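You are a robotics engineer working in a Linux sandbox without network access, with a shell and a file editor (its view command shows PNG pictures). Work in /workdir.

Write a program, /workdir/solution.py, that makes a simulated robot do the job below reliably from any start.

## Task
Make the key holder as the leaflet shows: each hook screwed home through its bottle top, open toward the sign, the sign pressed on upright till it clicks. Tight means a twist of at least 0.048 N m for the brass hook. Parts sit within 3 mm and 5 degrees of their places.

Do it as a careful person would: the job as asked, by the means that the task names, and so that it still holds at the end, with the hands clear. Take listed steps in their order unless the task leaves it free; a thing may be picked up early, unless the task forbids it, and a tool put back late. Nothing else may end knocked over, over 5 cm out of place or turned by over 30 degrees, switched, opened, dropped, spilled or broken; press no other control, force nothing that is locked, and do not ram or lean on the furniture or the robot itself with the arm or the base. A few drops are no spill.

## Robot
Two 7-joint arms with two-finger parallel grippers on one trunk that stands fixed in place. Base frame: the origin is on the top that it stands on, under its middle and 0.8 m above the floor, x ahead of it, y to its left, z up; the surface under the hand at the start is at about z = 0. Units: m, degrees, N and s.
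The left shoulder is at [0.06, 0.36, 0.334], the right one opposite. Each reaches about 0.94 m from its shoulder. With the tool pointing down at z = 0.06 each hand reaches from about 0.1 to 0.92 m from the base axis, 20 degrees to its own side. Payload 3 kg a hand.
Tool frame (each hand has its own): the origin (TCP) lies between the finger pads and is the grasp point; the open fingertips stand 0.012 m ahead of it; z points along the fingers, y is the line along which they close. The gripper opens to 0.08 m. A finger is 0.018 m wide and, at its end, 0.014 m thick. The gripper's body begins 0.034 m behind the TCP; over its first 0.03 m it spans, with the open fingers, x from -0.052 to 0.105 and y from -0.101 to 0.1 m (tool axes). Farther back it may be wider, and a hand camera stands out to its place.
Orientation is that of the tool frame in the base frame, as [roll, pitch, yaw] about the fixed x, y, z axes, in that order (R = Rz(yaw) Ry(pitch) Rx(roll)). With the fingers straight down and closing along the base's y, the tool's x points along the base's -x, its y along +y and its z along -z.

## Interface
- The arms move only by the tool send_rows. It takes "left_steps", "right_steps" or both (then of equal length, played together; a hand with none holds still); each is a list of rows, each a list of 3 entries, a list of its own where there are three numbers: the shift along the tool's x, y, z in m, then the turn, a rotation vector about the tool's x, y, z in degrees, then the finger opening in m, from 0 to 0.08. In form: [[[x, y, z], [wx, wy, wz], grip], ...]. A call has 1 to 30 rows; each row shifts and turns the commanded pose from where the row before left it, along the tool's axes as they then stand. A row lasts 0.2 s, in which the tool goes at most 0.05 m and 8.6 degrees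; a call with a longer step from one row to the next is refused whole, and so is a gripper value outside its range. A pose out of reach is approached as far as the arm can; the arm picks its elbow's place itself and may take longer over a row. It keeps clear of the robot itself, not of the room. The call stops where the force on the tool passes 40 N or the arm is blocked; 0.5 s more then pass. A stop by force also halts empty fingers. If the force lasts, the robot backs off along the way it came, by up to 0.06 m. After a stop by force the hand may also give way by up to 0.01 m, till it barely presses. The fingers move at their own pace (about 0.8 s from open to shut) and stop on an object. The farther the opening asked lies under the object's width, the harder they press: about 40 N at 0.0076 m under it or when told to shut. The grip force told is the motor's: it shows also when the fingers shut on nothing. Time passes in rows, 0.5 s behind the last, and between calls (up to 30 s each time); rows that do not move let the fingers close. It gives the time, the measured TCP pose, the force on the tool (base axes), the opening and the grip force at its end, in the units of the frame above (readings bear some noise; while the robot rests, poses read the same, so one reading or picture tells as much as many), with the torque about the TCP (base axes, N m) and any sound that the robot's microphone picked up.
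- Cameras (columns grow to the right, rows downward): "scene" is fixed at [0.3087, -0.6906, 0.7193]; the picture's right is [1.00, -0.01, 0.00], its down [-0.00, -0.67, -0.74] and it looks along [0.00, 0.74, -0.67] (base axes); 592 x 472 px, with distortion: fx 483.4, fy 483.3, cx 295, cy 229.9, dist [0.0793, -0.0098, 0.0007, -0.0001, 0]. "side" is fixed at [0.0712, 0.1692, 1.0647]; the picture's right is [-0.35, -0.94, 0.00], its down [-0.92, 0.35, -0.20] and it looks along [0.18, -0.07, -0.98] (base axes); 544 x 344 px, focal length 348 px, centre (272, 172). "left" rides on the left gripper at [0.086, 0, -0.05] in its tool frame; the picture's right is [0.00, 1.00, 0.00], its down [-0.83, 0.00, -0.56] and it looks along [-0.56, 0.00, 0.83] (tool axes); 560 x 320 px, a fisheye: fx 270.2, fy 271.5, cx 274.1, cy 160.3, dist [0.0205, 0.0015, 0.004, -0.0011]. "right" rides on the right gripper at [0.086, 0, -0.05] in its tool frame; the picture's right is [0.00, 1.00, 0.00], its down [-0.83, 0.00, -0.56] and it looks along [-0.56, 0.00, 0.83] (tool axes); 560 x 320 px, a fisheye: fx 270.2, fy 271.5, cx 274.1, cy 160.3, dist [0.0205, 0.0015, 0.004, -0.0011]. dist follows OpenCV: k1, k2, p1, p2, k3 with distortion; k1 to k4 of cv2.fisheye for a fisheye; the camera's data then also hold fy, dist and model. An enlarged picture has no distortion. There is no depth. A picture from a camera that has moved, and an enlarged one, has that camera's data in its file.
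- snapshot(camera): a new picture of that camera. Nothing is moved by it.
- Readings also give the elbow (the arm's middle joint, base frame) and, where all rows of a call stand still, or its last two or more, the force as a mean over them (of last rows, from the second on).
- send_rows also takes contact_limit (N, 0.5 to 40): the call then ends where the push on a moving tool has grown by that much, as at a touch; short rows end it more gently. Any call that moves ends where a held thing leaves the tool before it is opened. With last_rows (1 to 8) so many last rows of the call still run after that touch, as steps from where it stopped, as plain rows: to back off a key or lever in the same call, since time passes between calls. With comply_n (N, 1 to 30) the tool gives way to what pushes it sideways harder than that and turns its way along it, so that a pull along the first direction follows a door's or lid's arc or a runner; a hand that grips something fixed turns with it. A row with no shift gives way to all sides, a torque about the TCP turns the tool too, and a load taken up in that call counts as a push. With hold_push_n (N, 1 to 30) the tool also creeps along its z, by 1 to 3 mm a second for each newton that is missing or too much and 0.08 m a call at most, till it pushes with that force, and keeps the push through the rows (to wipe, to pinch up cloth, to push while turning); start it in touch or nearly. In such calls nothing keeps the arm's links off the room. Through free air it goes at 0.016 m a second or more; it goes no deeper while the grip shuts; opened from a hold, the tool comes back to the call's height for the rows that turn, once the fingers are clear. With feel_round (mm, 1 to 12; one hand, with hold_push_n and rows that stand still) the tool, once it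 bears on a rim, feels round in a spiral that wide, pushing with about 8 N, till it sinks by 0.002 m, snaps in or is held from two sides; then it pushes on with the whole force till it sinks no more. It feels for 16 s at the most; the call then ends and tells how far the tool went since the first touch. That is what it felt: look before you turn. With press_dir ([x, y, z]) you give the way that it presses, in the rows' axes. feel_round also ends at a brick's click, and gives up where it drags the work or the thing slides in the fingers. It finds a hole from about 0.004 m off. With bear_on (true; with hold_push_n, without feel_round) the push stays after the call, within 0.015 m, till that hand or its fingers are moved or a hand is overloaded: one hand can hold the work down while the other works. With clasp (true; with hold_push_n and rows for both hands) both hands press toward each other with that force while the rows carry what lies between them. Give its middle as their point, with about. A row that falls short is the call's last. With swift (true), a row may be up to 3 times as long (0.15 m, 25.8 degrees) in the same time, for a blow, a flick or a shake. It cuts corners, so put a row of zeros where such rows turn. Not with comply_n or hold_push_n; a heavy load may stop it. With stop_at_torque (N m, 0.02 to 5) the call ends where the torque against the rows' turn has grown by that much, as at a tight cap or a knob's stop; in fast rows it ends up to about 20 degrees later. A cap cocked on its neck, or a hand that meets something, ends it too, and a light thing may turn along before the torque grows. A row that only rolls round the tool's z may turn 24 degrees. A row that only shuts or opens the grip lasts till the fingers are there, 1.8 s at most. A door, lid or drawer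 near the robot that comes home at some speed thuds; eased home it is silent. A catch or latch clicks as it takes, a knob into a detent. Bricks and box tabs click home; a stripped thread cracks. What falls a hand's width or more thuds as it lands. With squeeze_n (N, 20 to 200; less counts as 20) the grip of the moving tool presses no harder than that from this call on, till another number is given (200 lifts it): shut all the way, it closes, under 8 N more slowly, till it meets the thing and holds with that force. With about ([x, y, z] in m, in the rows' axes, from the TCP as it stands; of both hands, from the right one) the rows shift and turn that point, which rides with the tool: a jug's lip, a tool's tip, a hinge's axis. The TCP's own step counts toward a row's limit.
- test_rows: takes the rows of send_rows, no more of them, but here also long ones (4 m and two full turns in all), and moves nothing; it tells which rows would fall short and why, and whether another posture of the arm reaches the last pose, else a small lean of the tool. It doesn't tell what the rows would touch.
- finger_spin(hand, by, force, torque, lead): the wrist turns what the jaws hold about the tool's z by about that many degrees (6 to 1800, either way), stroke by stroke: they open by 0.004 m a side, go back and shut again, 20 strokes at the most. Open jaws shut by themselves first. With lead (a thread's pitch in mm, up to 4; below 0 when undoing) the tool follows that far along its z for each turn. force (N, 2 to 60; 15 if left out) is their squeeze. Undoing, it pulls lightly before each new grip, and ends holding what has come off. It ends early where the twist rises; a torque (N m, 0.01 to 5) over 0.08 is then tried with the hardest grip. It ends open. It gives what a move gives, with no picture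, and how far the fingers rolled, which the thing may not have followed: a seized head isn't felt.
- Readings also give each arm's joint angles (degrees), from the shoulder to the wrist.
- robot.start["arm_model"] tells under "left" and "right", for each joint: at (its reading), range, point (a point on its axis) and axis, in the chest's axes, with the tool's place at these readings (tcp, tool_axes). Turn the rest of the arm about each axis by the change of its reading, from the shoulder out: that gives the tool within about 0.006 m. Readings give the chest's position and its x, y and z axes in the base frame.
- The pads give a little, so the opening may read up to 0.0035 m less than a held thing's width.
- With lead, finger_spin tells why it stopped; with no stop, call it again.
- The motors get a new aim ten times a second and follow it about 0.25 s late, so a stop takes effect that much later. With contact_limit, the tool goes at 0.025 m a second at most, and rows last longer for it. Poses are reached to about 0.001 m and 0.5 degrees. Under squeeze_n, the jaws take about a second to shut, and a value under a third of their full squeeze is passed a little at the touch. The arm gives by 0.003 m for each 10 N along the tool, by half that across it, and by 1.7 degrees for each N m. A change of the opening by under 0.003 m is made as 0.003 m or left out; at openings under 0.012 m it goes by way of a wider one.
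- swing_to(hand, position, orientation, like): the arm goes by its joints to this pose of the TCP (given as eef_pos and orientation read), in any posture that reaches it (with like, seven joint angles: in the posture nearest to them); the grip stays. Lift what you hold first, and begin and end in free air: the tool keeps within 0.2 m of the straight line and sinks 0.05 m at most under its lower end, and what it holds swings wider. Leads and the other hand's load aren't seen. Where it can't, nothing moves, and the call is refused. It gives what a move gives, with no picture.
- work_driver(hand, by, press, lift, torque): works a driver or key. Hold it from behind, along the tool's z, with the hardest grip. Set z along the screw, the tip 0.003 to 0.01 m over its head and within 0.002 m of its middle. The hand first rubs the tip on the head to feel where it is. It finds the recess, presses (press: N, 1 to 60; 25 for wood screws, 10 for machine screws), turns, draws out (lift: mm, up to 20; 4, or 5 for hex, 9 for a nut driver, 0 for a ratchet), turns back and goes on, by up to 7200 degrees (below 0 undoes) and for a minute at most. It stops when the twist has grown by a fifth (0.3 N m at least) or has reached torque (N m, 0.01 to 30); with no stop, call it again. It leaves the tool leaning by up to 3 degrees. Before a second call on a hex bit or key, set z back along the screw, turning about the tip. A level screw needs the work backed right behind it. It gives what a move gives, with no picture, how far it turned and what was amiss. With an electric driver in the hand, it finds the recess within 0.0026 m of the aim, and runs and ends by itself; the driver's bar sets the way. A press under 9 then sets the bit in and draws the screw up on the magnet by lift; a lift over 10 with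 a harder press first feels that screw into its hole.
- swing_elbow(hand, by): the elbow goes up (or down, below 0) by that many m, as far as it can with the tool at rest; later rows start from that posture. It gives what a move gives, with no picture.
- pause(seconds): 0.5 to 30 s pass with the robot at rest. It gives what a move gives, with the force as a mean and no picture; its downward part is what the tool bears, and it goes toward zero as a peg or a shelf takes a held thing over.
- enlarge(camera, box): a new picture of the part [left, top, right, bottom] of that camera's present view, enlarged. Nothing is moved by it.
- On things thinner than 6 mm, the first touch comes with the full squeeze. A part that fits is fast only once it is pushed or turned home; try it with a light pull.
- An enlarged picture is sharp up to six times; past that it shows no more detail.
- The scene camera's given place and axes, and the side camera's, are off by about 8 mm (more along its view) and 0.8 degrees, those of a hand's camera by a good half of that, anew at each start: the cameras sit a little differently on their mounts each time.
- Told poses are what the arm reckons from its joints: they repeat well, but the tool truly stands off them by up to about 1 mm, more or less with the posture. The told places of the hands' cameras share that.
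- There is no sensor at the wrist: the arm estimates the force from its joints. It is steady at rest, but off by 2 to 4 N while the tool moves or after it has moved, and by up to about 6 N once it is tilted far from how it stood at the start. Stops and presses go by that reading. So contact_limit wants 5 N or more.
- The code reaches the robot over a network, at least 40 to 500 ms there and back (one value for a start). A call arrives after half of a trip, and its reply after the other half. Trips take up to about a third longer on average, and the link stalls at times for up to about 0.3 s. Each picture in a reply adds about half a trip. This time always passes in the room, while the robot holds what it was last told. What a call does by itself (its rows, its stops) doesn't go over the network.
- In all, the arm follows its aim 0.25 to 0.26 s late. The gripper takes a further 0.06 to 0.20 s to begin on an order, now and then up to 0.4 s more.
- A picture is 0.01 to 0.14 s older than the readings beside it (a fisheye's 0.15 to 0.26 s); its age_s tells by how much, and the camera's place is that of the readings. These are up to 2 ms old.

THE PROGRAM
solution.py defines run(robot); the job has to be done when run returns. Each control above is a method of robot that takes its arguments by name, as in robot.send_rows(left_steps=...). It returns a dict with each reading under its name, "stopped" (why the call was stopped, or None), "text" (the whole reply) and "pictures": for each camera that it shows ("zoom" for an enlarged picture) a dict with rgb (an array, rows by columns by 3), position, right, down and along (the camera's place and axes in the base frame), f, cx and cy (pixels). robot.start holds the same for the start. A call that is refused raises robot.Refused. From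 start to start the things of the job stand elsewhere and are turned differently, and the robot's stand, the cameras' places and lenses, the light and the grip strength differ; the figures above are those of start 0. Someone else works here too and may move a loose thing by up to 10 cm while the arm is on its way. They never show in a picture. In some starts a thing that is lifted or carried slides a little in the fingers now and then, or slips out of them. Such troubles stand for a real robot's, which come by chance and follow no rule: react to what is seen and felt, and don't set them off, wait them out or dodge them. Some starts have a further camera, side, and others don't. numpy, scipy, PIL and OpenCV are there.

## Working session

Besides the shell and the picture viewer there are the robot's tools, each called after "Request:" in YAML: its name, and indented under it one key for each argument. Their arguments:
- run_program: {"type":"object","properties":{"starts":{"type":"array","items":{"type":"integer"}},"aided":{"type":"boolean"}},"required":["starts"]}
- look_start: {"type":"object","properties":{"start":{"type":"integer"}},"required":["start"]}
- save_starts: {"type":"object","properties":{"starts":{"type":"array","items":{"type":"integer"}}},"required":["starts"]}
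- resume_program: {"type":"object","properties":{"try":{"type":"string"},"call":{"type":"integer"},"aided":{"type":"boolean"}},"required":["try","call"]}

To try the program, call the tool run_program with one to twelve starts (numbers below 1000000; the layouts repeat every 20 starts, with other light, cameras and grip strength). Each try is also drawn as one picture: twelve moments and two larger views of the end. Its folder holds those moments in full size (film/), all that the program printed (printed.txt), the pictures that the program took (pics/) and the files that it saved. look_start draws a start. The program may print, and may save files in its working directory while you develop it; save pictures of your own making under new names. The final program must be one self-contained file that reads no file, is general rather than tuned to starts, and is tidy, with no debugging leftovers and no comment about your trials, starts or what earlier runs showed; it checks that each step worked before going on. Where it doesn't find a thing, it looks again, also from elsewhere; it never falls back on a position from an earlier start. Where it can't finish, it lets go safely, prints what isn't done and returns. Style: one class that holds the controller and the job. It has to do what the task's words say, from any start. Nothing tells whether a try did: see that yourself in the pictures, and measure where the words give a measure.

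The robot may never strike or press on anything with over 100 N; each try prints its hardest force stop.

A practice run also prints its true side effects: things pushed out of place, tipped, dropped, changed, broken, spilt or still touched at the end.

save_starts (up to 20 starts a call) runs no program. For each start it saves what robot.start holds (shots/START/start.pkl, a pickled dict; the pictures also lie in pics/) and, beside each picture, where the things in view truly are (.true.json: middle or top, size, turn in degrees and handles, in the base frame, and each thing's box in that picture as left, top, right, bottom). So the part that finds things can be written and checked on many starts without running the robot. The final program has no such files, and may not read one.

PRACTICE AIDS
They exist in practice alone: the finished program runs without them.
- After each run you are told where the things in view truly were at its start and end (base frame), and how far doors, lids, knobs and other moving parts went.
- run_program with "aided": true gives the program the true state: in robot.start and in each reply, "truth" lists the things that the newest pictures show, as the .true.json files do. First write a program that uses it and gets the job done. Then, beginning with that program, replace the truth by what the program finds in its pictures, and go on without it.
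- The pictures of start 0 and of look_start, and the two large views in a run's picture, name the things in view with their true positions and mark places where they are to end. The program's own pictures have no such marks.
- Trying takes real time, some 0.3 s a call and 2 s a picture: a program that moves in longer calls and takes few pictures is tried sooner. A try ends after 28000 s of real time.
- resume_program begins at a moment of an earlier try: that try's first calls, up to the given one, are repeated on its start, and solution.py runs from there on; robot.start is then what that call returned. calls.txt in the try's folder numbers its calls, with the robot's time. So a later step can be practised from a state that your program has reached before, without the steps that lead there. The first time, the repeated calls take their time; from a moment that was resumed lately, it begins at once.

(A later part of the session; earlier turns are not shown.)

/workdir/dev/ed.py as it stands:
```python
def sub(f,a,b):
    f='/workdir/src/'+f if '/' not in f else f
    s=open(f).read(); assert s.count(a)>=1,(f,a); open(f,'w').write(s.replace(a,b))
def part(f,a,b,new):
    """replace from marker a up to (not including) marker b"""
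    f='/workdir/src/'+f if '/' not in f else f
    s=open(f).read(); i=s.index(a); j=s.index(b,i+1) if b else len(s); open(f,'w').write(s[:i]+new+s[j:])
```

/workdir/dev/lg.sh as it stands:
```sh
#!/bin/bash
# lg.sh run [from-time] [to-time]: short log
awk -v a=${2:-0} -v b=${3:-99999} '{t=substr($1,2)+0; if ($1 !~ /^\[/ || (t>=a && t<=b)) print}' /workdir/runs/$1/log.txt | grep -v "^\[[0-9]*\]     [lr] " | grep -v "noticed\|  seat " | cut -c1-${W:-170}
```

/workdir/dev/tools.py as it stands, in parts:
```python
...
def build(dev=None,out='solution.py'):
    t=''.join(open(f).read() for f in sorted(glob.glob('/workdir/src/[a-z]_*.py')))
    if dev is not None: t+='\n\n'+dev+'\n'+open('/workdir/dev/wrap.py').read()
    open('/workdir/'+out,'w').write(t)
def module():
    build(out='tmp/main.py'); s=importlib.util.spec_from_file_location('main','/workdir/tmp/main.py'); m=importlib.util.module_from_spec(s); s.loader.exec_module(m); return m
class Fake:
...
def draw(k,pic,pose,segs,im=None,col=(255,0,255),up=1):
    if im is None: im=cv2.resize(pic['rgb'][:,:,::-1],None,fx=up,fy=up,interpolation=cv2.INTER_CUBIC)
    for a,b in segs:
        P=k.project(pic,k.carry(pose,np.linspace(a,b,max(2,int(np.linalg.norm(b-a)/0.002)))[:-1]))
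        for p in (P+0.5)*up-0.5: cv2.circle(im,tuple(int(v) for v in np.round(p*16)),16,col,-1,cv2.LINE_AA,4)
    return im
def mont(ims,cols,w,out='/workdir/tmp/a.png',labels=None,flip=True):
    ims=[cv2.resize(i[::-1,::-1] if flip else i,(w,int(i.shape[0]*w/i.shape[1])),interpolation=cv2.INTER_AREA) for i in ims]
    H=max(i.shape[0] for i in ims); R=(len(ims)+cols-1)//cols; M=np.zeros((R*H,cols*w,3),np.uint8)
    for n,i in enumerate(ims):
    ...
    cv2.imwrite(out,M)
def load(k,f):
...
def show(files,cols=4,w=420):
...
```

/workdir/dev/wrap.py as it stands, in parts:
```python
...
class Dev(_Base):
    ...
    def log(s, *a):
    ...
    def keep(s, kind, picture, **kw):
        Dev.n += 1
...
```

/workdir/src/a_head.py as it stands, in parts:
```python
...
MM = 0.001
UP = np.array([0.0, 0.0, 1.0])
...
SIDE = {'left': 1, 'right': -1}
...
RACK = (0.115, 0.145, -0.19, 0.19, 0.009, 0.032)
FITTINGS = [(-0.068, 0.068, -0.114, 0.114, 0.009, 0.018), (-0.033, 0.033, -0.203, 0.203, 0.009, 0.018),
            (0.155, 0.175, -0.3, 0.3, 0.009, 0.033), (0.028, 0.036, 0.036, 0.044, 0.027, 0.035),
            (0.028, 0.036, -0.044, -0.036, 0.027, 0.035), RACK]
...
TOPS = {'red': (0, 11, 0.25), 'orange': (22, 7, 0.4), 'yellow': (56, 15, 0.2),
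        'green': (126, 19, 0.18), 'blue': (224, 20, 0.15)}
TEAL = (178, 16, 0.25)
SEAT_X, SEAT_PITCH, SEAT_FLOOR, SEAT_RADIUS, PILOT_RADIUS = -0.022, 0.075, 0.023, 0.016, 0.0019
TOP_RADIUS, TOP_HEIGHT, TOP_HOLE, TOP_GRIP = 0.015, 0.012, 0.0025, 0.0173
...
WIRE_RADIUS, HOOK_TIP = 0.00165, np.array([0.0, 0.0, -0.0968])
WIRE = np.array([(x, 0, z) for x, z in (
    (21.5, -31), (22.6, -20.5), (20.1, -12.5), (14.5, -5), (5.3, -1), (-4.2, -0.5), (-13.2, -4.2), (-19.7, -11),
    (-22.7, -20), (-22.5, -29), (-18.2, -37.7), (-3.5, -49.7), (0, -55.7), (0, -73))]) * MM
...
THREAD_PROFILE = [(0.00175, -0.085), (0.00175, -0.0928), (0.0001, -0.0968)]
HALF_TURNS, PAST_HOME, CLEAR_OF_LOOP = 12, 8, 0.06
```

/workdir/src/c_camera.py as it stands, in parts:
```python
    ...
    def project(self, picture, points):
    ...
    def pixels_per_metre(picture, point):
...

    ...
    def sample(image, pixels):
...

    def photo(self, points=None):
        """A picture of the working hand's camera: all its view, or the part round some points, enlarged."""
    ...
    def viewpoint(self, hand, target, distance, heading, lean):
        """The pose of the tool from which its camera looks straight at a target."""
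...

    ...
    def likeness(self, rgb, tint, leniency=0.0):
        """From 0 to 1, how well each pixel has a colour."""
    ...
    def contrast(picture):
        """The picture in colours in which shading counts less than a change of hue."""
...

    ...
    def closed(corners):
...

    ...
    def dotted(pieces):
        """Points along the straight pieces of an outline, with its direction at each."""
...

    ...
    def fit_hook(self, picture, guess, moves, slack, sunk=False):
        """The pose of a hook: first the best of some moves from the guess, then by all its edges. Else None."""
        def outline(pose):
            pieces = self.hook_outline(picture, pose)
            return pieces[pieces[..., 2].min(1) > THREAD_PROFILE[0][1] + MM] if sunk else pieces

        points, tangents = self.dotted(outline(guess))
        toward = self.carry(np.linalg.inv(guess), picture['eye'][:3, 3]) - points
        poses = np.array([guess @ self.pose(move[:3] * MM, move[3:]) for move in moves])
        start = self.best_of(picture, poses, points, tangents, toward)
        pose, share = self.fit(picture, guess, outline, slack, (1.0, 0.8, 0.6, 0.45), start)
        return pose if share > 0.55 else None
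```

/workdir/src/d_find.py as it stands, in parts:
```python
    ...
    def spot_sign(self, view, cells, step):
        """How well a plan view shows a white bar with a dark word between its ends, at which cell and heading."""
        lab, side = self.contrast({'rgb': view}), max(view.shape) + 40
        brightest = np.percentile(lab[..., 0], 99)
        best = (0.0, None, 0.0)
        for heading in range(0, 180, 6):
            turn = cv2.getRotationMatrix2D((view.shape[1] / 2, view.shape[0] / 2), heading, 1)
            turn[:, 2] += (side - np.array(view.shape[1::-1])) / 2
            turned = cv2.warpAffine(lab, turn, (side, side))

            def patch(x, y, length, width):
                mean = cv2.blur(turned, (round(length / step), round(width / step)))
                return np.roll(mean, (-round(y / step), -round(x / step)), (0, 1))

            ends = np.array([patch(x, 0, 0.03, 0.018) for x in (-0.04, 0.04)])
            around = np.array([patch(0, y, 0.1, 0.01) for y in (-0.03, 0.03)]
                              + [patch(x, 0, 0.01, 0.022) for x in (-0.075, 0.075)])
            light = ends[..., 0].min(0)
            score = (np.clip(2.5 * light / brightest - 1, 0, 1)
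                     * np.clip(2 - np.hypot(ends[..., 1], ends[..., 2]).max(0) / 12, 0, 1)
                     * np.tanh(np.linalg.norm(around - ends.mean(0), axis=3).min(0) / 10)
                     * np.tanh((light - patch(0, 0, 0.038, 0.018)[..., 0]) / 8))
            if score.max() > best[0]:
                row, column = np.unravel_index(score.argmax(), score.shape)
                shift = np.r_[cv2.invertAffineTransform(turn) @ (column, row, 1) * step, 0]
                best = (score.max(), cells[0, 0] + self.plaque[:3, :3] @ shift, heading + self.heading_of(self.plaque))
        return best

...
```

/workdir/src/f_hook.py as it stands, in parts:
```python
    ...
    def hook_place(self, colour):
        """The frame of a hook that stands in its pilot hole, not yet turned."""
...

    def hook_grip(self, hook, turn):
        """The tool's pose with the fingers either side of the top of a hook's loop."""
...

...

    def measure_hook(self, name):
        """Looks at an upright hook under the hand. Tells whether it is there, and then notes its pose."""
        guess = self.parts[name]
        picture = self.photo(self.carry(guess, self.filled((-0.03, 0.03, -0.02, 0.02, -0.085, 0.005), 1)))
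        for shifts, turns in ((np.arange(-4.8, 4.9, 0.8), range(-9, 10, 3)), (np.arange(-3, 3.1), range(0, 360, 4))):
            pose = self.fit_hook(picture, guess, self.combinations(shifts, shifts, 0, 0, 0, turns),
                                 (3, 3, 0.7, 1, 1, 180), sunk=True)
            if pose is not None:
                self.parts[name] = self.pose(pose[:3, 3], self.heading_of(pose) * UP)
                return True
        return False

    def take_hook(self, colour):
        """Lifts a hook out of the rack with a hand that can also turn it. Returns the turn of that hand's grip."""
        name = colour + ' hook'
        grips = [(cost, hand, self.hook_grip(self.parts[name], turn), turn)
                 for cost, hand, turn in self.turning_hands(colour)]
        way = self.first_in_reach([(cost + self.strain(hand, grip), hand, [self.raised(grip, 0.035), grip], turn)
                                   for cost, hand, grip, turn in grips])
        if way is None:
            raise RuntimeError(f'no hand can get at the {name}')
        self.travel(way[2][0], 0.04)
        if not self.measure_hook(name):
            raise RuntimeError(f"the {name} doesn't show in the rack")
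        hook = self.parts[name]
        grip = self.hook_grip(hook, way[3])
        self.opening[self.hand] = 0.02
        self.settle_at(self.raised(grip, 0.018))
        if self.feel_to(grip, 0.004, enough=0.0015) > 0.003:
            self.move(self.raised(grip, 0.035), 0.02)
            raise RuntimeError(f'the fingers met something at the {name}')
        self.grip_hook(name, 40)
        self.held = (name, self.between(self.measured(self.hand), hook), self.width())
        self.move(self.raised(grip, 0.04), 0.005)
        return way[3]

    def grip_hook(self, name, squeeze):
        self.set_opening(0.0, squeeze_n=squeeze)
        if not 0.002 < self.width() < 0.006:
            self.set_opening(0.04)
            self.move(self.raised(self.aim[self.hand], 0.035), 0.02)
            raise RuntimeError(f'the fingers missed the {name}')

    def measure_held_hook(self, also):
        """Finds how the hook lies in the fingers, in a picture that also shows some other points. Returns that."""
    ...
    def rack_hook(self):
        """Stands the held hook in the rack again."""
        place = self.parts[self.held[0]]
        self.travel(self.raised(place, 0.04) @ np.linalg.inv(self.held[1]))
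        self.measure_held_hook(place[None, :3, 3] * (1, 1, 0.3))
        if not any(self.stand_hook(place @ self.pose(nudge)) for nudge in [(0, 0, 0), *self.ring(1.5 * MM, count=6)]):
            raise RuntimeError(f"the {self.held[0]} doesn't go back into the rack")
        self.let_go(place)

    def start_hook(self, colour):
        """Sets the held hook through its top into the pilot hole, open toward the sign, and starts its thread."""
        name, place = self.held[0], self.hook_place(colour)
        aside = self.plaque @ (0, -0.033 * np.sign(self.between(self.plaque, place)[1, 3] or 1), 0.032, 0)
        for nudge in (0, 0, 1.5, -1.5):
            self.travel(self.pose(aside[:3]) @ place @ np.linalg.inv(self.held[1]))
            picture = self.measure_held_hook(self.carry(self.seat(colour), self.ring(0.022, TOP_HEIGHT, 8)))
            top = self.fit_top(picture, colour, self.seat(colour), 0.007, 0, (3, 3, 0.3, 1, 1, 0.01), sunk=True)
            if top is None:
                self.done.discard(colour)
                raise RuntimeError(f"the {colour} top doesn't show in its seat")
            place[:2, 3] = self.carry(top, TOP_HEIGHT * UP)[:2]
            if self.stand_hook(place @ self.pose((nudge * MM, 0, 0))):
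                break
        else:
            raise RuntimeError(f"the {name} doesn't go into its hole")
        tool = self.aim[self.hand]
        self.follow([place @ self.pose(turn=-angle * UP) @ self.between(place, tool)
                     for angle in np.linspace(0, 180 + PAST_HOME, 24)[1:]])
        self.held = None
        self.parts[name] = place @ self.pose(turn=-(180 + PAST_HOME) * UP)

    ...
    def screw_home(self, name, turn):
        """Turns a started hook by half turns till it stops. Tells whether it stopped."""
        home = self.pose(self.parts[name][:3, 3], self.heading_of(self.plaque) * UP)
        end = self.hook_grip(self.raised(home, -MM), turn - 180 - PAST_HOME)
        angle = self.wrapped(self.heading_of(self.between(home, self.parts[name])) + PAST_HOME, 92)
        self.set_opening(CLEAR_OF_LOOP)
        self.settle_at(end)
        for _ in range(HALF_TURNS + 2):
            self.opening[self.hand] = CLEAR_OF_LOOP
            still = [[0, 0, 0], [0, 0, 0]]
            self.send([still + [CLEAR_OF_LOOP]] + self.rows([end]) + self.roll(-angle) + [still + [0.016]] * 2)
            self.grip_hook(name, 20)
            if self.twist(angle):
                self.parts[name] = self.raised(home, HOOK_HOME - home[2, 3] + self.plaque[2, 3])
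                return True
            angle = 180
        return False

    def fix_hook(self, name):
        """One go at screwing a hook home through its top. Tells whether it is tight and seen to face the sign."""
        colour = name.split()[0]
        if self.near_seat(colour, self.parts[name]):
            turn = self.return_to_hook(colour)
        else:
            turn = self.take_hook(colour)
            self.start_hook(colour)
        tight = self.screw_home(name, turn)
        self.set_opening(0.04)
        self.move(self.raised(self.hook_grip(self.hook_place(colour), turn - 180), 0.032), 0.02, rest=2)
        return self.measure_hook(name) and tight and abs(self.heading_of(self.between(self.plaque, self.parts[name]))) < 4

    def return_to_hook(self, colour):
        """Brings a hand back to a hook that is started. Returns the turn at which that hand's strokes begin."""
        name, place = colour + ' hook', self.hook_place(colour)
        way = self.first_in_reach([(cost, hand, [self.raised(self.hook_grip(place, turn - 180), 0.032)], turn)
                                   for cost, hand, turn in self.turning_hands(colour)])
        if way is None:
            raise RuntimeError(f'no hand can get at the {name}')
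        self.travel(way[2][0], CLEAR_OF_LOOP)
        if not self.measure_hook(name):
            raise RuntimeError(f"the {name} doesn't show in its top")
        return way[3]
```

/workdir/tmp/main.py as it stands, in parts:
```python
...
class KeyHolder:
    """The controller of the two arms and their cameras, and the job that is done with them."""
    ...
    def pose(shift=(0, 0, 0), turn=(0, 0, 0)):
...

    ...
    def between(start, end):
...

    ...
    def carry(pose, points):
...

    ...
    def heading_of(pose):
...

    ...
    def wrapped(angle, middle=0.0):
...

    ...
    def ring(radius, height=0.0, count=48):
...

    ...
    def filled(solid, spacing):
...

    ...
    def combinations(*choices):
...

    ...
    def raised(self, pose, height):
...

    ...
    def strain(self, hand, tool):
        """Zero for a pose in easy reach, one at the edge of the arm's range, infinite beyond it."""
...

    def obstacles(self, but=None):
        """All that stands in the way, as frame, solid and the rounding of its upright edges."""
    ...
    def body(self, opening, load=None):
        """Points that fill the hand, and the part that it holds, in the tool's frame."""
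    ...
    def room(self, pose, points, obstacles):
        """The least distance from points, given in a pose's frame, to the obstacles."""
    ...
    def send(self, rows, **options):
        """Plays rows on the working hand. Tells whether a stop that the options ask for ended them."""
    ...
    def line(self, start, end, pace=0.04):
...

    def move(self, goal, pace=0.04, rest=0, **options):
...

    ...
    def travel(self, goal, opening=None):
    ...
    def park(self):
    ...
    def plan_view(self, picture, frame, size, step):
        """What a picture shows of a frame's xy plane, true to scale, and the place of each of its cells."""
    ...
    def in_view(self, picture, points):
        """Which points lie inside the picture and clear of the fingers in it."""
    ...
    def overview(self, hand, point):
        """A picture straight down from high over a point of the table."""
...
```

View /workdir/tmp/a.png

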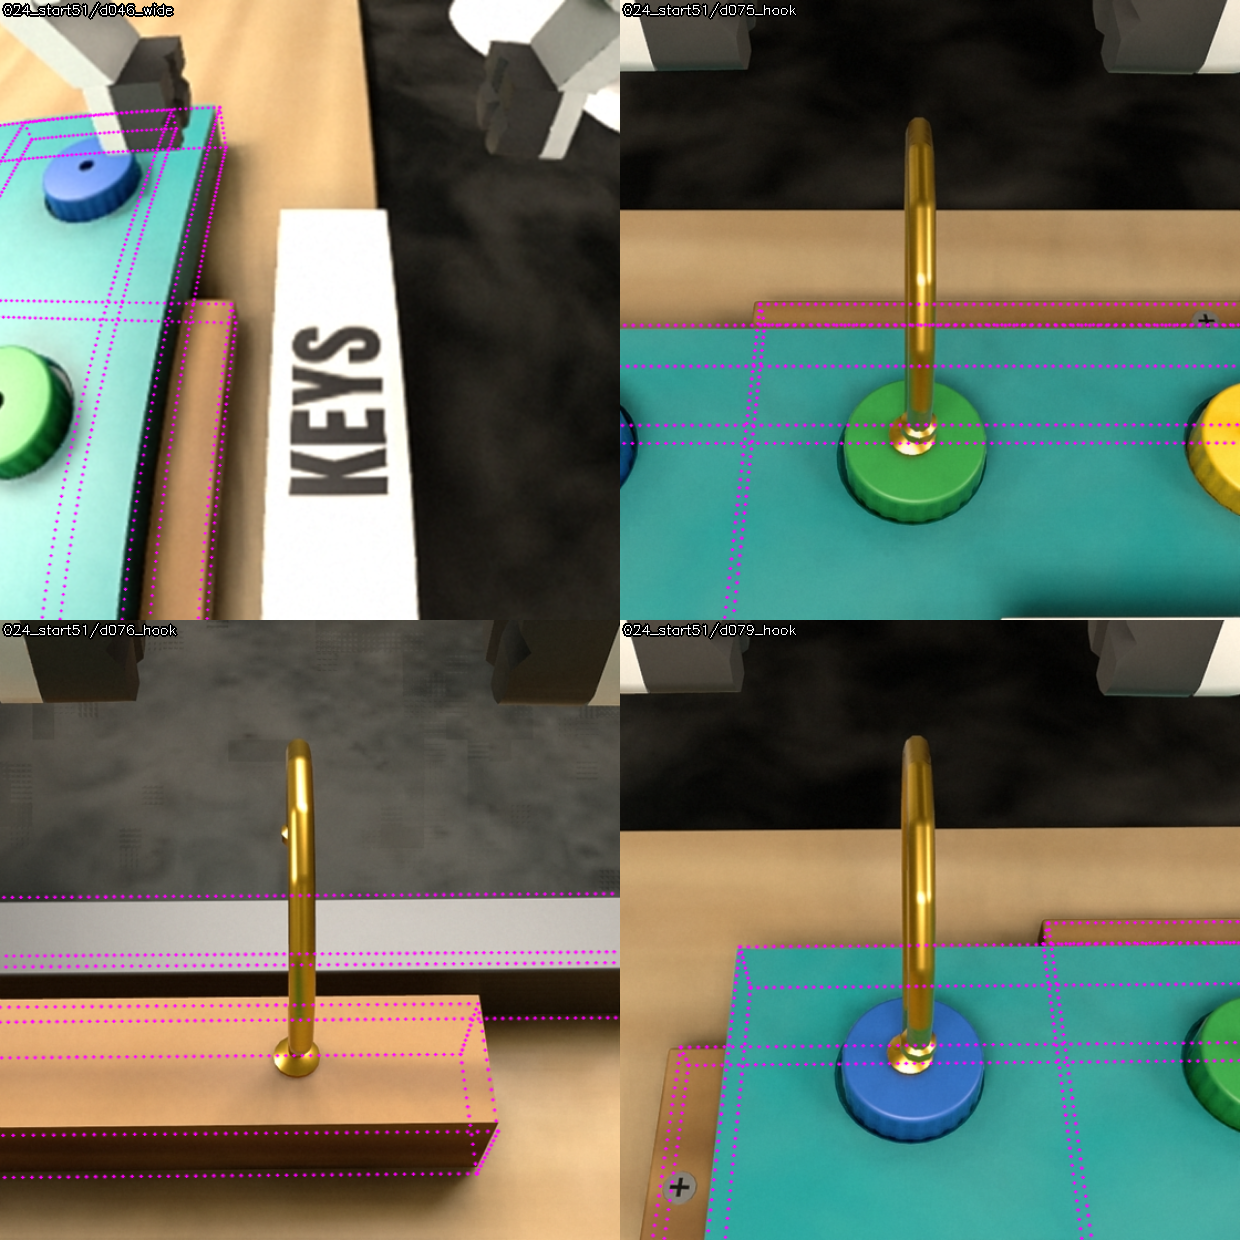

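```bash
cd /workdir && cat > tmp/e2.py <<'EOF'
import sys; sys.path.insert(0,'/workdir/dev')
from ed import *
sub('a_head.py',"(-0.068, 0.068, -0.114, 0.114, 0.009, 0.018), (-0.033, 0.033, -0.203, 0.203, 0.009, 0.018)","(-0.069, 0.069, -0.115, 0.115, 0.009, 0.018), (-0.034, 0.034, -0.205, 0.205, 0.009, 0.018)")
sub('a_head.py',"(0.155, 0.175, -0.3, 0.3, 0.009, 0.033)","(0.154, 0.175, -0.3, 0.3, 0.009, 0.033)")
sub('d_find.py','''            light = ends[..., 0].min(0)
''','''            light, word = ends[..., 0].min(0), patch(0, 0, 0.038, 0.018)[..., 0]
''')
sub('d_find.py','''np.tanh((light - patch(0, 0, 0.038, 0.018)[..., 0]) / 8))''','''np.tanh((light - word) / 8) * np.clip(5 * word / (light + 1) - 1.7, 0, 1))''')
EOF
python3 tmp/e2.py && python3 tmp/t14.py 022 && python3 - <<'EOF'
import sys,re; sys.path.insert(0,'/workdir/dev')
from tools import *
m=module(); k=m.KeyHolder(Fake())
for r in sorted(glob.glob('/workdir/runs/024*')):
    out=[]
    for f in sorted(glob.glob(r+'/d*_wide.pkl')):
        d=load(k,f); p=d['pic']; eye=p['eye'][:3,3]
        if eye[2]<0.35: continue
        view,cells=k.plan_view(p,k.plaque@k.pose((0.025,0,0.018)),(0.48,0.94),0.002)
        view[(np.linalg.norm(cells-eye,axis=2)>2.4*eye[2])|~k.in_view(p,cells)]=0
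        s,pt,h=k.spot_sign(view,cells,0.002); out.append((round(float(s),2),np.round(pt[:2],2).tolist()))
    print(r[-7:],out)
EOF
```

```text
16 [(0.89, '023s32 001', 2.2, -1), (0.93, '022s12 001', 2.8, -1), (0.95, '023s23 001', 1.8, -1), (0.96, '022s2 001', 0.5, 2), (0.97, '023s23 002', 1.5, -1), (0.98, '022s11 001', 0.6, -1), (0.98, '022s16 001', 4.2, 1), (0.98, '022s2 002', 1.1, 2), (0.98, '023s28 001', 1.7, 2), (0.98, '023s32 002', 0.9, -1)] [0.94 0.98] [1.2 2.5] [1. 2.]
false 0 [] 0.08135519897689995
start40 [(0.99, [0.27, -0.3]), (0.99, [0.27, -0.3])]
start41 [(0.99, [0.37, -0.24]), (0.98, [0.37, -0.24]), (0.99, [0.37, -0.24])]
start45 [(0.97, [0.36, -0.29]), (0.99, [0.36, -0.29])]
start47 [(0.95, [0.33, -0.33]), (0.99, [0.33, -0.32])]
start49 [(0.98, [0.38, -0.4]), (0.98, [0.38, -0.39])]
start50 [(0.99, [0.25, -0.34]), (0.99, [0.25, -0.33])]
start51 [(0.96, [0.21, -0.09]), (0.99, [0.21, -0.08])]
start53 [(0.98, [0.38, -0.3]), (0.98, [0.38, -0.29])]
start55 [(0.97, [0.28, -0.31]), (0.9, [0.28, -0.31]), (0.94, [0.28, -0.31]), (0.99, [0.28, -0.31])]
start57 [(0.95, [0.42, -0.35]), (0.98, [0.41, -0.35])]
start58 [(0.99, [0.33, -0.19]), (0.98, [0.32, -0.19])]
start59 [(0.98, [0.25, -0.2]), (0.99, [0.25, -0.19])]
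```

```bash
cd /workdir && grep -n "0.069\|0.154" src/a_head.py && grep -n "word" src/d_find.py && wc -l src/*.py solution.py && cp solution.py tmp/solution_024_dev.py && grep "== fix_hook" runs/024_start40/log.txt runs/024_start51/log.txt && ls runs/024_start40 | head -40 | tr '\n' ' '
```

```text
38:FITTINGS = [(-0.069, 0.069, -0.115, 0.115, 0.009, 0.018), (-0.034, 0.034, -0.205, 0.205, 0.009, 0.018),
39:            (0.154, 0.175, -0.3, 0.3, 0.009, 0.033), (0.028, 0.036, 0.036, 0.044, 0.027, 0.035),
112:        """How well a plan view shows a white bar with a dark word between its ends, at which cell and heading."""
128:            light, word = ends[..., 0].min(0), patch(0, 0, 0.038, 0.018)[..., 0]
132:                     * np.tanh((light - word) / 8) * np.clip(5 * word / (light + 1) - 1.7, 0, 1))
    82 src/a_head.py
   313 src/b_control.py
   333 src/c_camera.py
   191 src/d_find.py
   322 src/e_job.py
   188 src/f_hook.py
    44 src/g_run.py
  1600 solution.py
  3073 total
runs/024_start40/log.txt:[291] == fix_hook red hook call 195
runs/024_start40/log.txt:[446] == fix_hook orange hook call 253
runs/024_start40/log.txt:[589] == fix_hook yellow hook call 307
runs/024_start40/log.txt:[739] == fix_hook green hook call 362
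runs/024_start40/log.txt:[890] == fix_hook blue hook call 423
runs/024_start51/log.txt:[398] == fix_hook red hook call 234
runs/024_start51/log.txt:[552] == fix_hook orange hook call 296
runs/024_start51/log.txt:[704] == fix_hook yellow hook call 351
runs/024_start51/log.txt:[856] == fix_hook green hook call 406
runs/024_start51/log.txt:[1005] == fix_hook blue hook call 461
calls.txt d001_wide.pkl d002_wide.pkl d003_wide.pkl d004_wide.pkl d005_top.pkl d006_wide.pkl d007_top.pkl d008_top.pkl d009_seat.pkl d010_wide.pkl d011_top.pkl d012_wide.pkl d013_top.pkl d014_top.pkl d015_seat.pkl d016_wide.pkl d017_top.pkl d018_wide.pkl d019_top.pkl d020_wide.pkl d021_top.pkl d022_top.pkl d023_seat.pkl d024_wide.pkl d025_top.pkl d026_wide.pkl d027_top.pkl d028_top.pkl d029_seat.pkl d030_wide.pkl d031_top.pkl d032_wide.pkl d033_top.pkl d034_top.pkl d035_seat.pkl d036_wide.pkl d037_top.pkl d038_wide.pkl d039_sign.pkl 
```

```bash
cd /workdir && cat > tmp/e3.py <<'EOF'
import sys; sys.path.insert(0,'/workdir/dev')
from ed import *
part('f_hook.py',"    def measure_hook(self, name):","    def take_hook",'''    def measure_hook(self, name, grip):
        """Looks at an upright hook from over a grip, turned aside so that its opening shows. Tells if it is there."""
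        guess, fine, coarse = self.parts[name], np.arange(-4.8, 4.9, 0.8), np.arange(-3, 3.1)
        for aside, shifts, turns in ((40, fine, np.add.outer((0, 180), range(-9, 10, 3))),
                                     (65, coarse, range(0, 360, 4)), (20, coarse, range(0, 360, 4))):
            self.travel(self.raised(grip, 0.035) @ self.pose(turn=aside * UP))
            picture = self.photo(self.carry(guess, self.filled((-0.03, 0.03, -0.02, 0.02, -0.085, 0.005), 1)))
            pose = self.fit_hook(picture, guess, self.combinations(shifts, shifts, 0, 0, 0, np.ravel(turns)),
                                 (3, 3, 0.7, 1, 1, 180), sunk=True)
            if pose is not None:
                self.parts[name] = self.pose(pose[:3, 3], self.heading_of(pose) * UP)
                return True
        return False

''')
sub('f_hook.py','''        self.travel(way[2][0], 0.04)
        if not self.measure_hook(name):
''','''        self.opening[self.hand] = 0.04
        if not self.measure_hook(name, way[2][1]):
''')
sub('f_hook.py','''        self.move(self.raised(self.hook_grip(self.hook_place(colour), turn - 180), 0.032), 0.02, rest=2)
        return self.measure_hook(name) and tight and abs(self.heading_of(self.between(self.plaque, self.parts[name]))) < 4
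''','''        self.move(self.raised(self.aim[self.hand], 0.035), 0.02)
        seen = self.measure_hook(name, self.hook_grip(self.hook_place(colour), turn - 100))
        return seen and tight and abs(self.heading_of(self.between(self.plaque, self.parts[name]))) < 4
''')
sub('f_hook.py','''        self.travel(way[2][0], CLEAR_OF_LOOP)
        if not self.measure_hook(name):
''','''        self.opening[self.hand] = CLEAR_OF_LOOP
        if not self.measure_hook(name, self.hook_grip(place, way[3] - 100)):
''')
sub('f_hook.py',"angle = self.wrapped(self.heading_of(self.between(home, self.parts[name])) + PAST_HOME, 92)","angle = (self.heading_of(self.between(home, self.parts[name])) + PAST_HOME - 2) % 180 + 2")
sub('f_hook.py',"        for nudge in (0, 0, 1.5, -1.5):\n","        for nudge in NUDGES:\n")
sub('f_hook.py',"place @ self.pose((nudge * MM, 0, 0))","place @ self.pose(nudge)")
sub('f_hook.py',"for nudge in [(0, 0, 0), *self.ring(1.5 * MM, count=6)]","for nudge in NUDGES")
sub('a_head.py',"HALF_TURNS, PAST_HOME","NUDGES = np.array([(x, y, 0) for x, y in ((0, 0), (0, 0), (1.5, 0), (-1.5, 0), (0, 1.5), (0, -1.5), (3, 0), (-3, 0))]) * MM\nHALF_TURNS, PAST_HOME")
sub('c_camera.py',"return pose if share > 0.55 else None","return pose if share > 0.45 else None")
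EOF
python3 tmp/e3.py
cat > tmp/s_drop.py <<'EOF'
VERBOSE=0; HOOKS=list(TOPS)
def SCRIPT(k):
    k.refusals=[]; k.blocked_grasps=[]; old=[]
    for colour,share in zip(TOPS,SHARES):
        name=colour+' hook'; k.log('== drop',colour,share); k.take_hook(colour); place=k.hook_place(colour)
        aside=k.plaque@(0,-0.033*np.sign(k.between(k.plaque,place)[1,3] or 1),0.032,0)
        goal=k.pose(aside[:3])@place@np.linalg.inv(k.held[1]); poses=k.line(k.aim[k.hand],goal,0.03)
        if share>1: poses+=k.line(goal,k.raised(place,0.028)@np.linalg.inv(k.held[1]),0.02)
        k.held=None; k.parts.pop(name); n=int(min(share,1)*len(poses))
        rows=k.rows(poses+[poses[-1]]*4)
        for r in rows[max(0,n-1):]: r[2]=0.02
        k.opening[k.hand]=0.02; k.send(rows); hand=k.hand
        p=k.overview(hand,k.carry(k.plaque,(0.03,k.between(k.plaque,place)[1,3]*0.7,0))[:2])
        T=[t for t in k.reading['truth'] if 'hook' in t['name'] and 'centre' in t and t['tilt']>3 and all(np.linalg.norm(np.array(t['centre'])-o)>0.004 for o in old)]
        k.log('truth',[(t['centre'],t['tilt'],t['yaw']) for t in k.reading['truth'] if 'hook' in t['name']])
        if not T: continue
        t=T[0]; c=np.array(t['centre']); old.append(c); k.keep('over',p,target=t)
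        k.keep('overz',k.photo(c+k.ring(0.13,0,8)),target=t)
        for heading,lean in ((180,34),(180-70*SIDE[hand],5),(180+70*SIDE[hand],5),(0,10)):
            tool=k.viewpoint(hand,c,0.22,heading,lean)
            if k.strain(hand,tool)==np.inf or k.room(tool,k.body(0.08),k.obstacles())<0.016: k.log('skip',heading); continue
            try: k.travel(tool,0.08)
            except RuntimeError as e: k.log(e); continue
            k.keep('lie',k.photo(c+k.ring(0.07,0,8)),target=t)
    k.park()
EOF
python3 dev/tools.py "SHARES=(1,0.5,0,0.8,2)
$(cat tmp/s_drop.py)" 024_start40 195
```

```text
(no output)
```

Request:
resume_program:
  try: "024_start40"
  call: 195
  aided: true

```text
start 40: the program ran to its end; ended at 453 s after 89 calls; force stops 0; side effects: none; picture: runs/025_start40/film.png
truly, at the start (base frame, m): drilled red top middle [0.417, 0.331, 0.015], turned 70.0 degrees; drilled orange top middle [0.335, 0.367, 0.012], turned -54.0 degrees; drilled yellow top middle [0.199, 0.3, 0.015], turned -75.0 degrees; drilled green top middle [0.202, 0.217, 0.015], turned 52.0 degrees; drilled blue top middle [0.329, 0.286, 0.015], turned 120.0 degrees; brass hook middle [0.425, 0.16, 0.061], turned -90.0 degrees; brass hook middle [0.425, 0.085, 0.061], turned -90.0 degrees; brass hook middle [0.425, 0.01, 0.061], turned -90.0 degrees; brass hook middle [0.425, -0.065, 0.061], turned -90.0 degrees; brass hook middle [0.425, -0.14, 0.061], turned -90.0 degrees; white sign middle [0.27, -0.3, 0.016], turned -152.0 degrees; key holder leaflet middle [0.661, 0.158, 0.133], turned -78.0 degrees; key holder board middle [0.33, 0.01, 0.017], turned -90.0 degrees; teal plaque middle [0.295, 0.01, 0.022], turned -90.0 degrees; wooden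 hanger middle [0.668, 0.649, 0.006], turned -88.0 degrees; silver top board middle [0.36, 0.645, 0.024], turned -89.0 degrees
truly, at the end (base frame, m): drilled red top middle [0.273, 0.161, 0.029], turned 68.0 degrees; drilled orange top middle [0.273, 0.086, 0.029], turned -162.0 degrees; drilled yellow top middle [0.274, 0.011, 0.029], turned -83.0 degrees; drilled green top middle [0.274, -0.064, 0.029], turned 37.0 degrees; drilled blue top middle [0.274, -0.139, 0.029], turned 105.0 degrees; brass hook middle [0.069, 0.085, 0.004], turned 36.0 degrees; brass hook middle [0.291, 0.022, 0.04], turned -48.0 degrees; brass hook middle [0.407, -0.012, 0.033], turned 22.0 degrees; brass hook middle [0.269, 0.032, 0.034], turned -174.0 degrees; brass hook middle [0.238, -0.179, 0.027], turned 36.0 degrees; white sign middle [0.328, 0.011, 0.034], turned -90.0 degrees; bit holder middle [0.57, -0.551, 0.189], turned to 0.0 degrees (shut 0.0, open 360.0); direction switch middle [0.483, -0.509, 0.16], slid to 0.0 (shut 0.0, open 0.008); cordless screwdriver middle [0.488, -0.507, 0.13], turned -28.0 degrees; screwdriver trigger middle [0.498, -0.512, 0.14], slid to -0.0 (shut 0.0, open 0.008); silver top board middle [0.36, 0.645, 0.024], turned -89.0 degrees
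truly, parts that move: screwdriver trigger slides from 0 (shut) to 8 (open) mm: -0 at the start, -0 to -0 on the way, -0 at the end; bit holder turns from 0 (shut) to 360 (open) degrees: 0 at the start, 0 to 0 on the way, 0 at the end; direction switch slides from 0 (shut) to 8 (open) mm: 0 at the start, 0 to 0 on the way, 0 at the end
```

```bash
cd /workdir; W=220 dev/lg.sh 025_start40 | cut -c1-260; ls runs/025_start40/d*; python3 - <<'EOF'
import sys; sys.path.insert(0,'/workdir/dev')
from tools import *
F=sorted(glob.glob('/workdir/runs/025_start40/d*_overz.pkl'))+sorted(glob.glob('/workdir/runs/025_start40/d*_lie.pkl'))
show(F,5,300)
EOF
```

```text
[291] == drop red 1
[302]  #1 hook  (([-1. ,  0.4,  0.5]), ([0.3, 0.7, 0.1]), 'tip', ([423.4, 160.9,  11.3]), 'yaw -0.2') share 0.94 ([0.425, 0.16, 0.061], -90.0, 0)
[318] truth [([0.069, 0.085, 0.004], 92, 36.0), ([0.425, 0.085, 0.061], 0, -90.0), ([0.425, 0.01, 0.061], 0, -90.0), ([0.425, -0.065, 0.061], 0, -90.0), ([0.425, -0.14, 0.061], 0, -90.0)]
[322] skip 250
[322] skip 110
[322] skip 0
[322] == drop orange 0.5
[327]  #5 hook  (([-0.8,  0.5,  0.6]), ([0.3, 0.7, 0.1]), 'tip', ([423.2,  86. ,  11.4]), 'yaw -0.2') share 0.94 ([0.425, 0.085, 0.061], -90.0, 0)
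[344] truth [([0.069, 0.085, 0.004], 92, 36.0), ([0.291, 0.022, 0.04], 102, -47.0), ([0.425, 0.01, 0.061], 0, -90.0), ([0.425, -0.065, 0.061], 0, -90.0), ([0.425, -0.14, 0.061], 0, -90.0)]
[349] skip 110
[353] == drop yellow 0
[356]  #11 hook  (([-0.5,  0.4,  0.6]), ([0.3, 0.7, 0.3]), 'tip', ([423.1,  10.9,  11.3]), 'yaw -0.0') share 0.95 ([0.425, 0.01, 0.061], -90.0, 0)
[374] truth [([0.069, 0.085, 0.004], 92, 36.0), ([0.291, 0.022, 0.04], 102, -47.0), ([0.407, -0.012, 0.033], 118, 22.0), ([0.425, -0.065, 0.061], 0, -90.0), ([0.425, -0.14, 0.061], 0, -90.0)]
[380] skip 110
[384] == drop green 0.8
[386]  #17 hook  (([0.1, 0.3, 0.5]), ([0.3, 0.7, 0.2]), 'tip', ([423.3, -64.2,  11.3]), 'yaw -0.1') share 0.94 ([0.425, -0.065, 0.061], -90.0, 0)
[403] truth [([0.069, 0.085, 0.004], 92, 36.0), ([0.291, 0.022, 0.04], 102, -48.0), ([0.407, -0.012, 0.033], 118, 22.0), ([0.269, 0.032, 0.034], 93, -174.0), ([0.425, -0.14, 0.061], 0, -90.0)]
[409] skip 110
[413] == drop blue 2
[424]  #23 hook  (([ 1.4,  1.2, -0.6]), ([-0.6, -0.5,  0.5]), 'tip', ([ 426.1, -139.7,   10.2]), 'yaw 0.2') share 0.88 ([0.425, -0.14, 0.061], -90.0, 0)
[438] truth [([0.069, 0.085, 0.004], 92, 36.0), ([0.291, 0.022, 0.04], 102, -48.0), ([0.407, -0.012, 0.033], 118, 22.0), ([0.269, 0.032, 0.034], 93, -174.0), ([0.238, -0.179, 0.027], 111, 36.0)]
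[443] skip 250
runs/025_start40/d001_hook.pkl
runs/025_start40/d002_over.pkl
runs/025_start40/d003_overz.pkl
runs/025_start40/d004_lie.pkl
runs/025_start40/d005_hook.pkl
runs/025_start40/d006_over.pkl
runs/025_start40/d007_overz.pkl
runs/025_start40/d008_lie.pkl
runs/025_start40/d009_lie.pkl
runs/025_start40/d010_lie.pkl
runs/025_start40/d011_hook.pkl
runs/025_start40/d012_over.pkl
runs/025_start40/d013_overz.pkl
runs/025_start40/d014_lie.pkl
runs/025_start40/d015_lie.pkl
runs/025_start40/d016_lie.pkl
runs/025_start40/d017_hook.pkl
runs/025_start40/d018_over.pkl
runs/025_start40/d019_overz.pkl
runs/025_start40/d020_lie.pkl
runs/025_start40/d021_lie.pkl
runs/025_start40/d022_lie.pkl
runs/025_start40/d023_hook.pkl
runs/025_start40/d024_over.pkl
runs/025_start40/d025_overz.pkl
runs/025_start40/d026_lie.pkl
runs/025_start40/d027_lie.pkl
runs/025_start40/d028_lie.pkl
```

View /workdir/tmp/a.png

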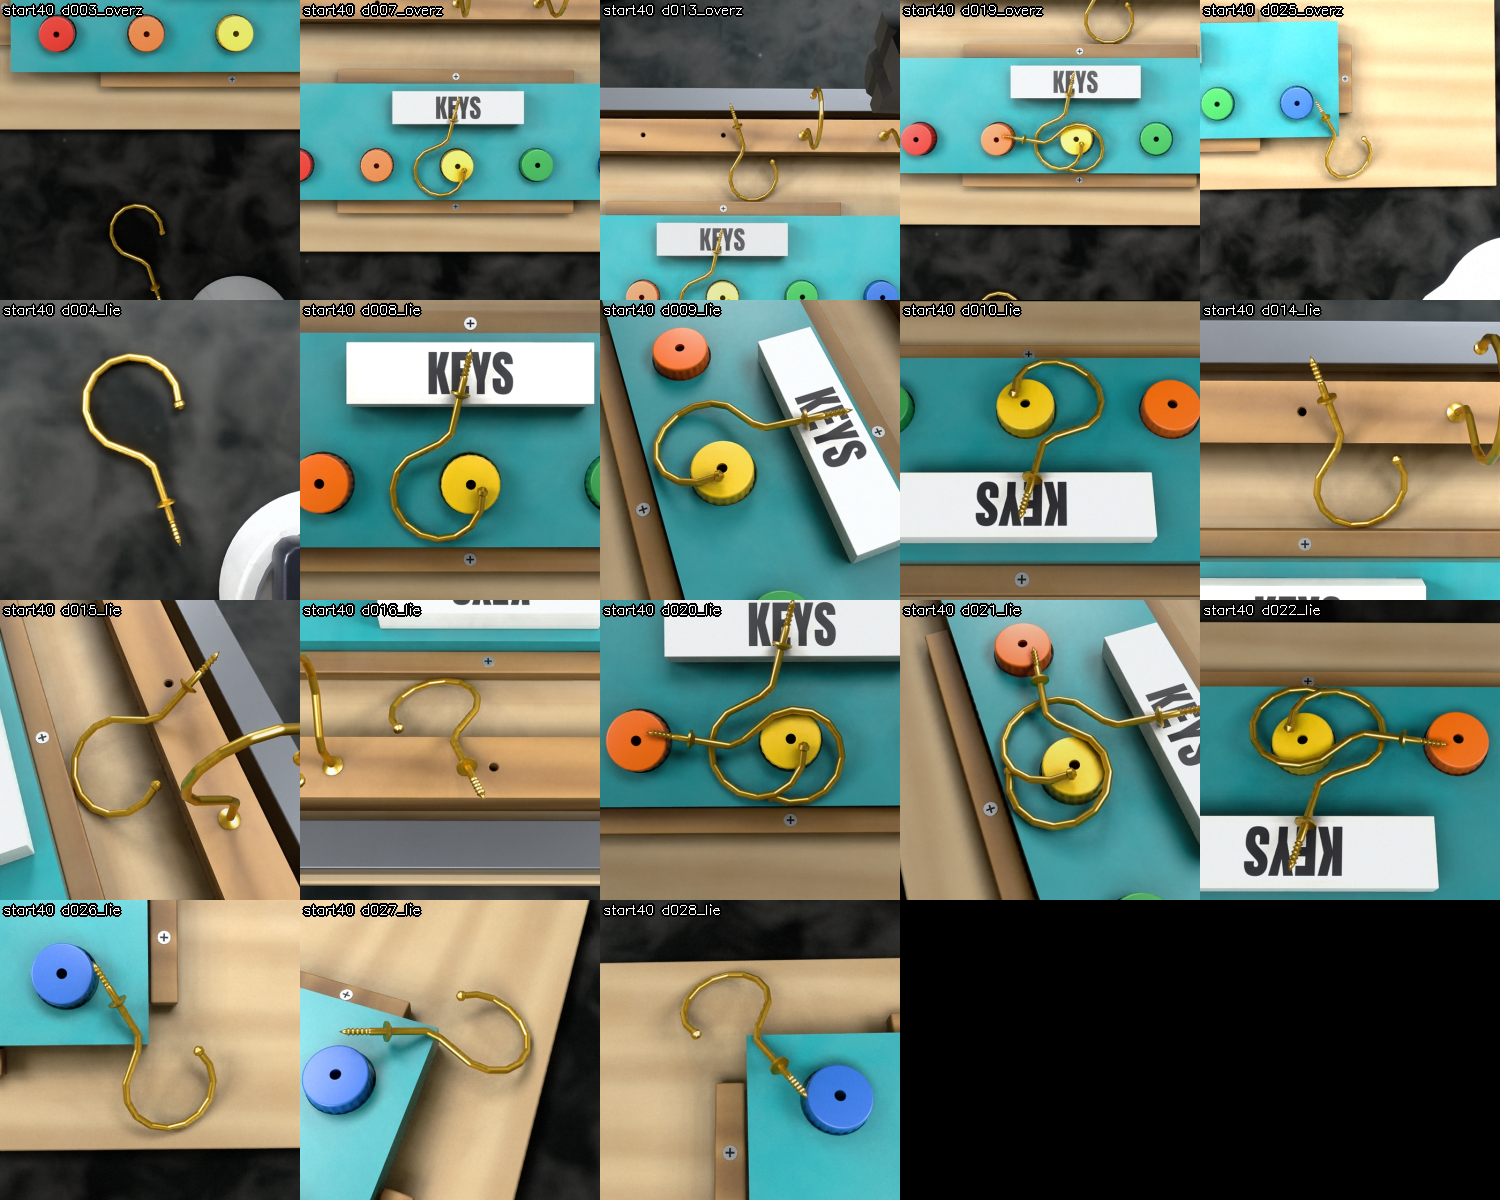

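```bash
cd /workdir && cat > tmp/e4.py <<'EOF'
import sys; sys.path.insert(0,'/workdir/dev')
from ed import *
sub('a_head.py',"TEAL = (178, 16, 0.25)\n","TEAL, BRASS = (178, 16, 0.25), (46, 12, 0.5)\n")
s=open('/workdir/src/c_camera.py').read().rstrip('\n')+'''

    def brass_lines(self, picture, point):
        """From 0 to 1, how much each pixel round a point looks like brass wire of a hook whose place isn't known."""
        scale = self.pixels_per_metre(picture, point) * MM
        behind = cv2.medianBlur(picture['rgb'], 2 * int(6 * scale) + 1)
        thin = np.linalg.norm(self.contrast(picture) - self.contrast({'rgb': behind}), axis=2)
        lines = np.tanh(thin / 12) * (0.25 + 0.75 * self.likeness(picture['rgb'], BRASS, 0.3))
        for name, pose in self.parts.items():
            if name.endswith('hook'):
                wire = self.project(picture, self.carry(pose, WIRE)).astype(np.int32)
                cv2.polylines(lines, [wire], False, 0.0, int(7 * scale))
        return lines, scale

    def trace_hook(self, pictures, poses, spread):
        """Breeds poses of a hook toward the one whose wire lies on brass in all pictures. None if none does.

        Spread tells how far the poses may be off: in mm, and half as many more degrees.
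        """
        wire = self.dotted(self.closed(np.vstack([WIRE, HOOK_TIP]))[:-1])[0][::2]
        middle, chance = wire.mean(0), np.random.default_rng(0)
        views = [(picture, *self.brass_lines(picture, poses[:, :3, 3].mean(0))) for picture in pictures]
        for stride in np.geomspace(spread, 0.25, 22):
            points = wire @ poses[:, :3, :3].transpose(0, 2, 1) + poses[:, None, :3, 3]
            found = [self.sample(cv2.GaussianBlur(lines, (0, 0), (0.9 + 0.35 * stride) * scale),
                                 self.project(picture, points)) for picture, lines, scale in views]
            scores = np.mean(np.sqrt(np.maximum(found, 0)), (0, 2))
            best = poses[np.argsort(-scores)[:int(12 + 25 * stride)]]
            moves = np.tile(np.eye(4), (3000, 1, 1))
            sizes = stride * chance.uniform(0.2, 1, (3000, 1))
            moves[:, :3, :3] = Rotation.from_rotvec(3 * sizes * chance.normal(size=(3000, 3)), degrees=True).as_matrix()
            moves[:, :3, 3] = middle - moves[:, :3, :3] @ middle + sizes * MM * chance.normal(size=(3000, 3))
            poses = np.vstack([best, best[chance.integers(len(best), size=3000)] @ moves])
        return poses[0], scores.max()

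    def lying_hooks(self, picture):
        """Poses of a flat hook, turned every way, for each place on the bench at which a picture shows brass."""
        frame = self.plaque @ self.pose((0, 0, 0.025))
        lines, scale = self.brass_lines(picture, frame[:3, 3])
        lines = cv2.GaussianBlur(lines, (0, 0), 1.5 * scale)
        view, cells = self.plan_view({**picture, 'rgb': lines}, frame, (0.56, 0.9), 2 * MM)
        view[~self.in_view(picture, cells) | (view < cv2.dilate(view, np.ones((3, 3))))] = 0
        places = cells.reshape(-1, 3)[np.argsort(-view.ravel())[:400]]
        turns = np.array([self.pose(turn=heading * UP) @ self.pose(turn=(side, 0, 0))
                          for heading in range(0, 360, 10) for side in (90, -90)])
        poses = np.tile(turns, (len(places), 1, 1))
        poses[:, :3, 3] = np.repeat(places, len(turns), 0) - poses[:, :3, :3] @ WIRE[-4]
        return poses

'''
open('/workdir/src/c_camera.py','w').write(s)
EOF
python3 tmp/e4.py
cat > tmp/t18.py <<'EOF'
import sys,time; sys.path.insert(0,'/workdir/dev')
from tools import *
m=module(); k=m.KeyHolder(Fake()); ims=[];lab=[]
wire=k.closed(np.vstack([m.WIRE,m.HOOK_TIP]))[:-1]
def desc(p): return np.round(k.carry(p,(0,0,-0.047))*1e3).tolist(), 'tilt %.0f'%np.degrees(np.arccos(p[2,2])), 'roll %.0f'%np.degrees(np.arcsin(p[2,0]))
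for R in sys.argv[1:]:
  F=sorted(glob.glob(f'/workdir/runs/{R}/d*.pkl')); old={}
  for i,f in enumerate(F):
    if not f.endswith('_over.pkl'): continue
    d=load(k,f); k.parts.update(old); p=d['pic']; t0=time.time()
    pose,s=k.trace_hook([p],k.lying_hooks(p),5); t=d['target']
    print(f[-13:-9],'truth',t['centre'],t['tilt'],'| wide',*desc(pose),round(s,2),'%.1fs'%(time.time()-t0))
    L=k.brass_lines(p,pose[:3,3])[0]; im=np.dstack([(L*255).astype(np.uint8)]*3); ims.append(draw(k,p,pose,wire,im)[:,120:440].copy()); lab.append(f[-13:-9])
    P=[]
    for g in F[i+2:]:
        if not g.endswith('_lie.pkl'): break
        P.append(load(k,g)['pic'])
    k.parts.update(old)
    for a,b in ((0,1),(1,2),(0,2)):
        if b<len(P):
            t0=time.time(); q,s=k.trace_hook([P[a],P[b]],pose[None],10); print('    ',a,b,*desc(q),round(s,2),'%.1fs'%(time.time()-t0))
            if (a,b)==(0,1):
                fine=q
                for pic in (P[a],P[b]): ims.append(draw(k,pic,q,wire)); lab.append('')
    if len(P)<2: fine=pose; ims+= [np.dstack([(k.brass_lines(P[0],pose[:3,3])[0]*255).astype(np.uint8)]*3)]*2; lab+=['','']
    old[f+'hook']=fine
    # negative: the same picture with this hook masked
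    d=load(k,f); k.parts.update(old); pose,s=k.trace_hook([p],k.lying_hooks(p),5); print('     neg',*desc(pose),round(s,2))
mont(ims,6,250,labels=lab)
EOF
python3 tmp/t18.py 025_start40
```

```text
d002 truth [0.069, 0.085, 0.004] 92 | wide [77.0, 89.0, 10.0] tilt 75 roll -16 0.84 0.8s
     neg [421.0, -110.0, 10.0] tilt 75 roll -21 0.53
d006 truth [0.291, 0.022, 0.04] 102 | wide [256.0, 10.0, 27.0] tilt 164 roll 11 0.76 0.6s
     0 1 [252.0, 14.0, 34.0] tilt 159 roll 11 0.69 0.6s
     1 2 [253.0, 28.0, 3.0] tilt 152 roll 21 0.75 0.6s
     0 2 [251.0, 7.0, 8.0] tilt 165 roll 14 0.69 0.6s
     neg [418.0, -106.0, 22.0] tilt 102 roll 50 0.56
d012 truth [0.407, -0.012, 0.033] 118 | wide [408.0, -12.0, 18.0] tilt 75 roll 15 0.81 0.6s
     0 1 [406.0, -11.0, 33.0] tilt 119 roll -0 0.91 0.7s
     1 2 [406.0, -11.0, 34.0] tilt 120 roll 1 0.89 0.7s
     0 2 [407.0, -11.0, 33.0] tilt 120 roll 0 0.89 0.5s
     neg [431.0, -17.0, 34.0] tilt 79 roll 15 0.53
d018 truth [0.269, 0.032, 0.034] 93 | wide [267.0, 35.0, 28.0] tilt 86 roll 24 0.57 0.4s
     0 1 [269.0, 34.0, 32.0] tilt 89 roll -14 0.88 0.5s
     1 2 [269.0, 33.0, 34.0] tilt 92 roll -9 0.78 0.5s
     0 2 [269.0, 33.0, 35.0] tilt 93 roll -7 0.79 0.5s
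     neg [426.0, 19.0, -4.0] tilt 19 roll -13 0.53
d024 truth [0.238, -0.179, 0.027] 111 | wide [237.0, -179.0, 24.0] tilt 113 roll -1 0.75 0.4s
     0 1 [239.0, -178.0, 27.0] tilt 111 roll -1 0.93 0.5s
     1 2 [238.0, -178.0, 26.0] tilt 111 roll -2 0.92 0.5s
     0 2 [239.0, -178.0, 26.0] tilt 110 roll -2 0.93 0.5s
     neg [434.0, 5.0, 27.0] tilt 167 roll -3 0.7
```

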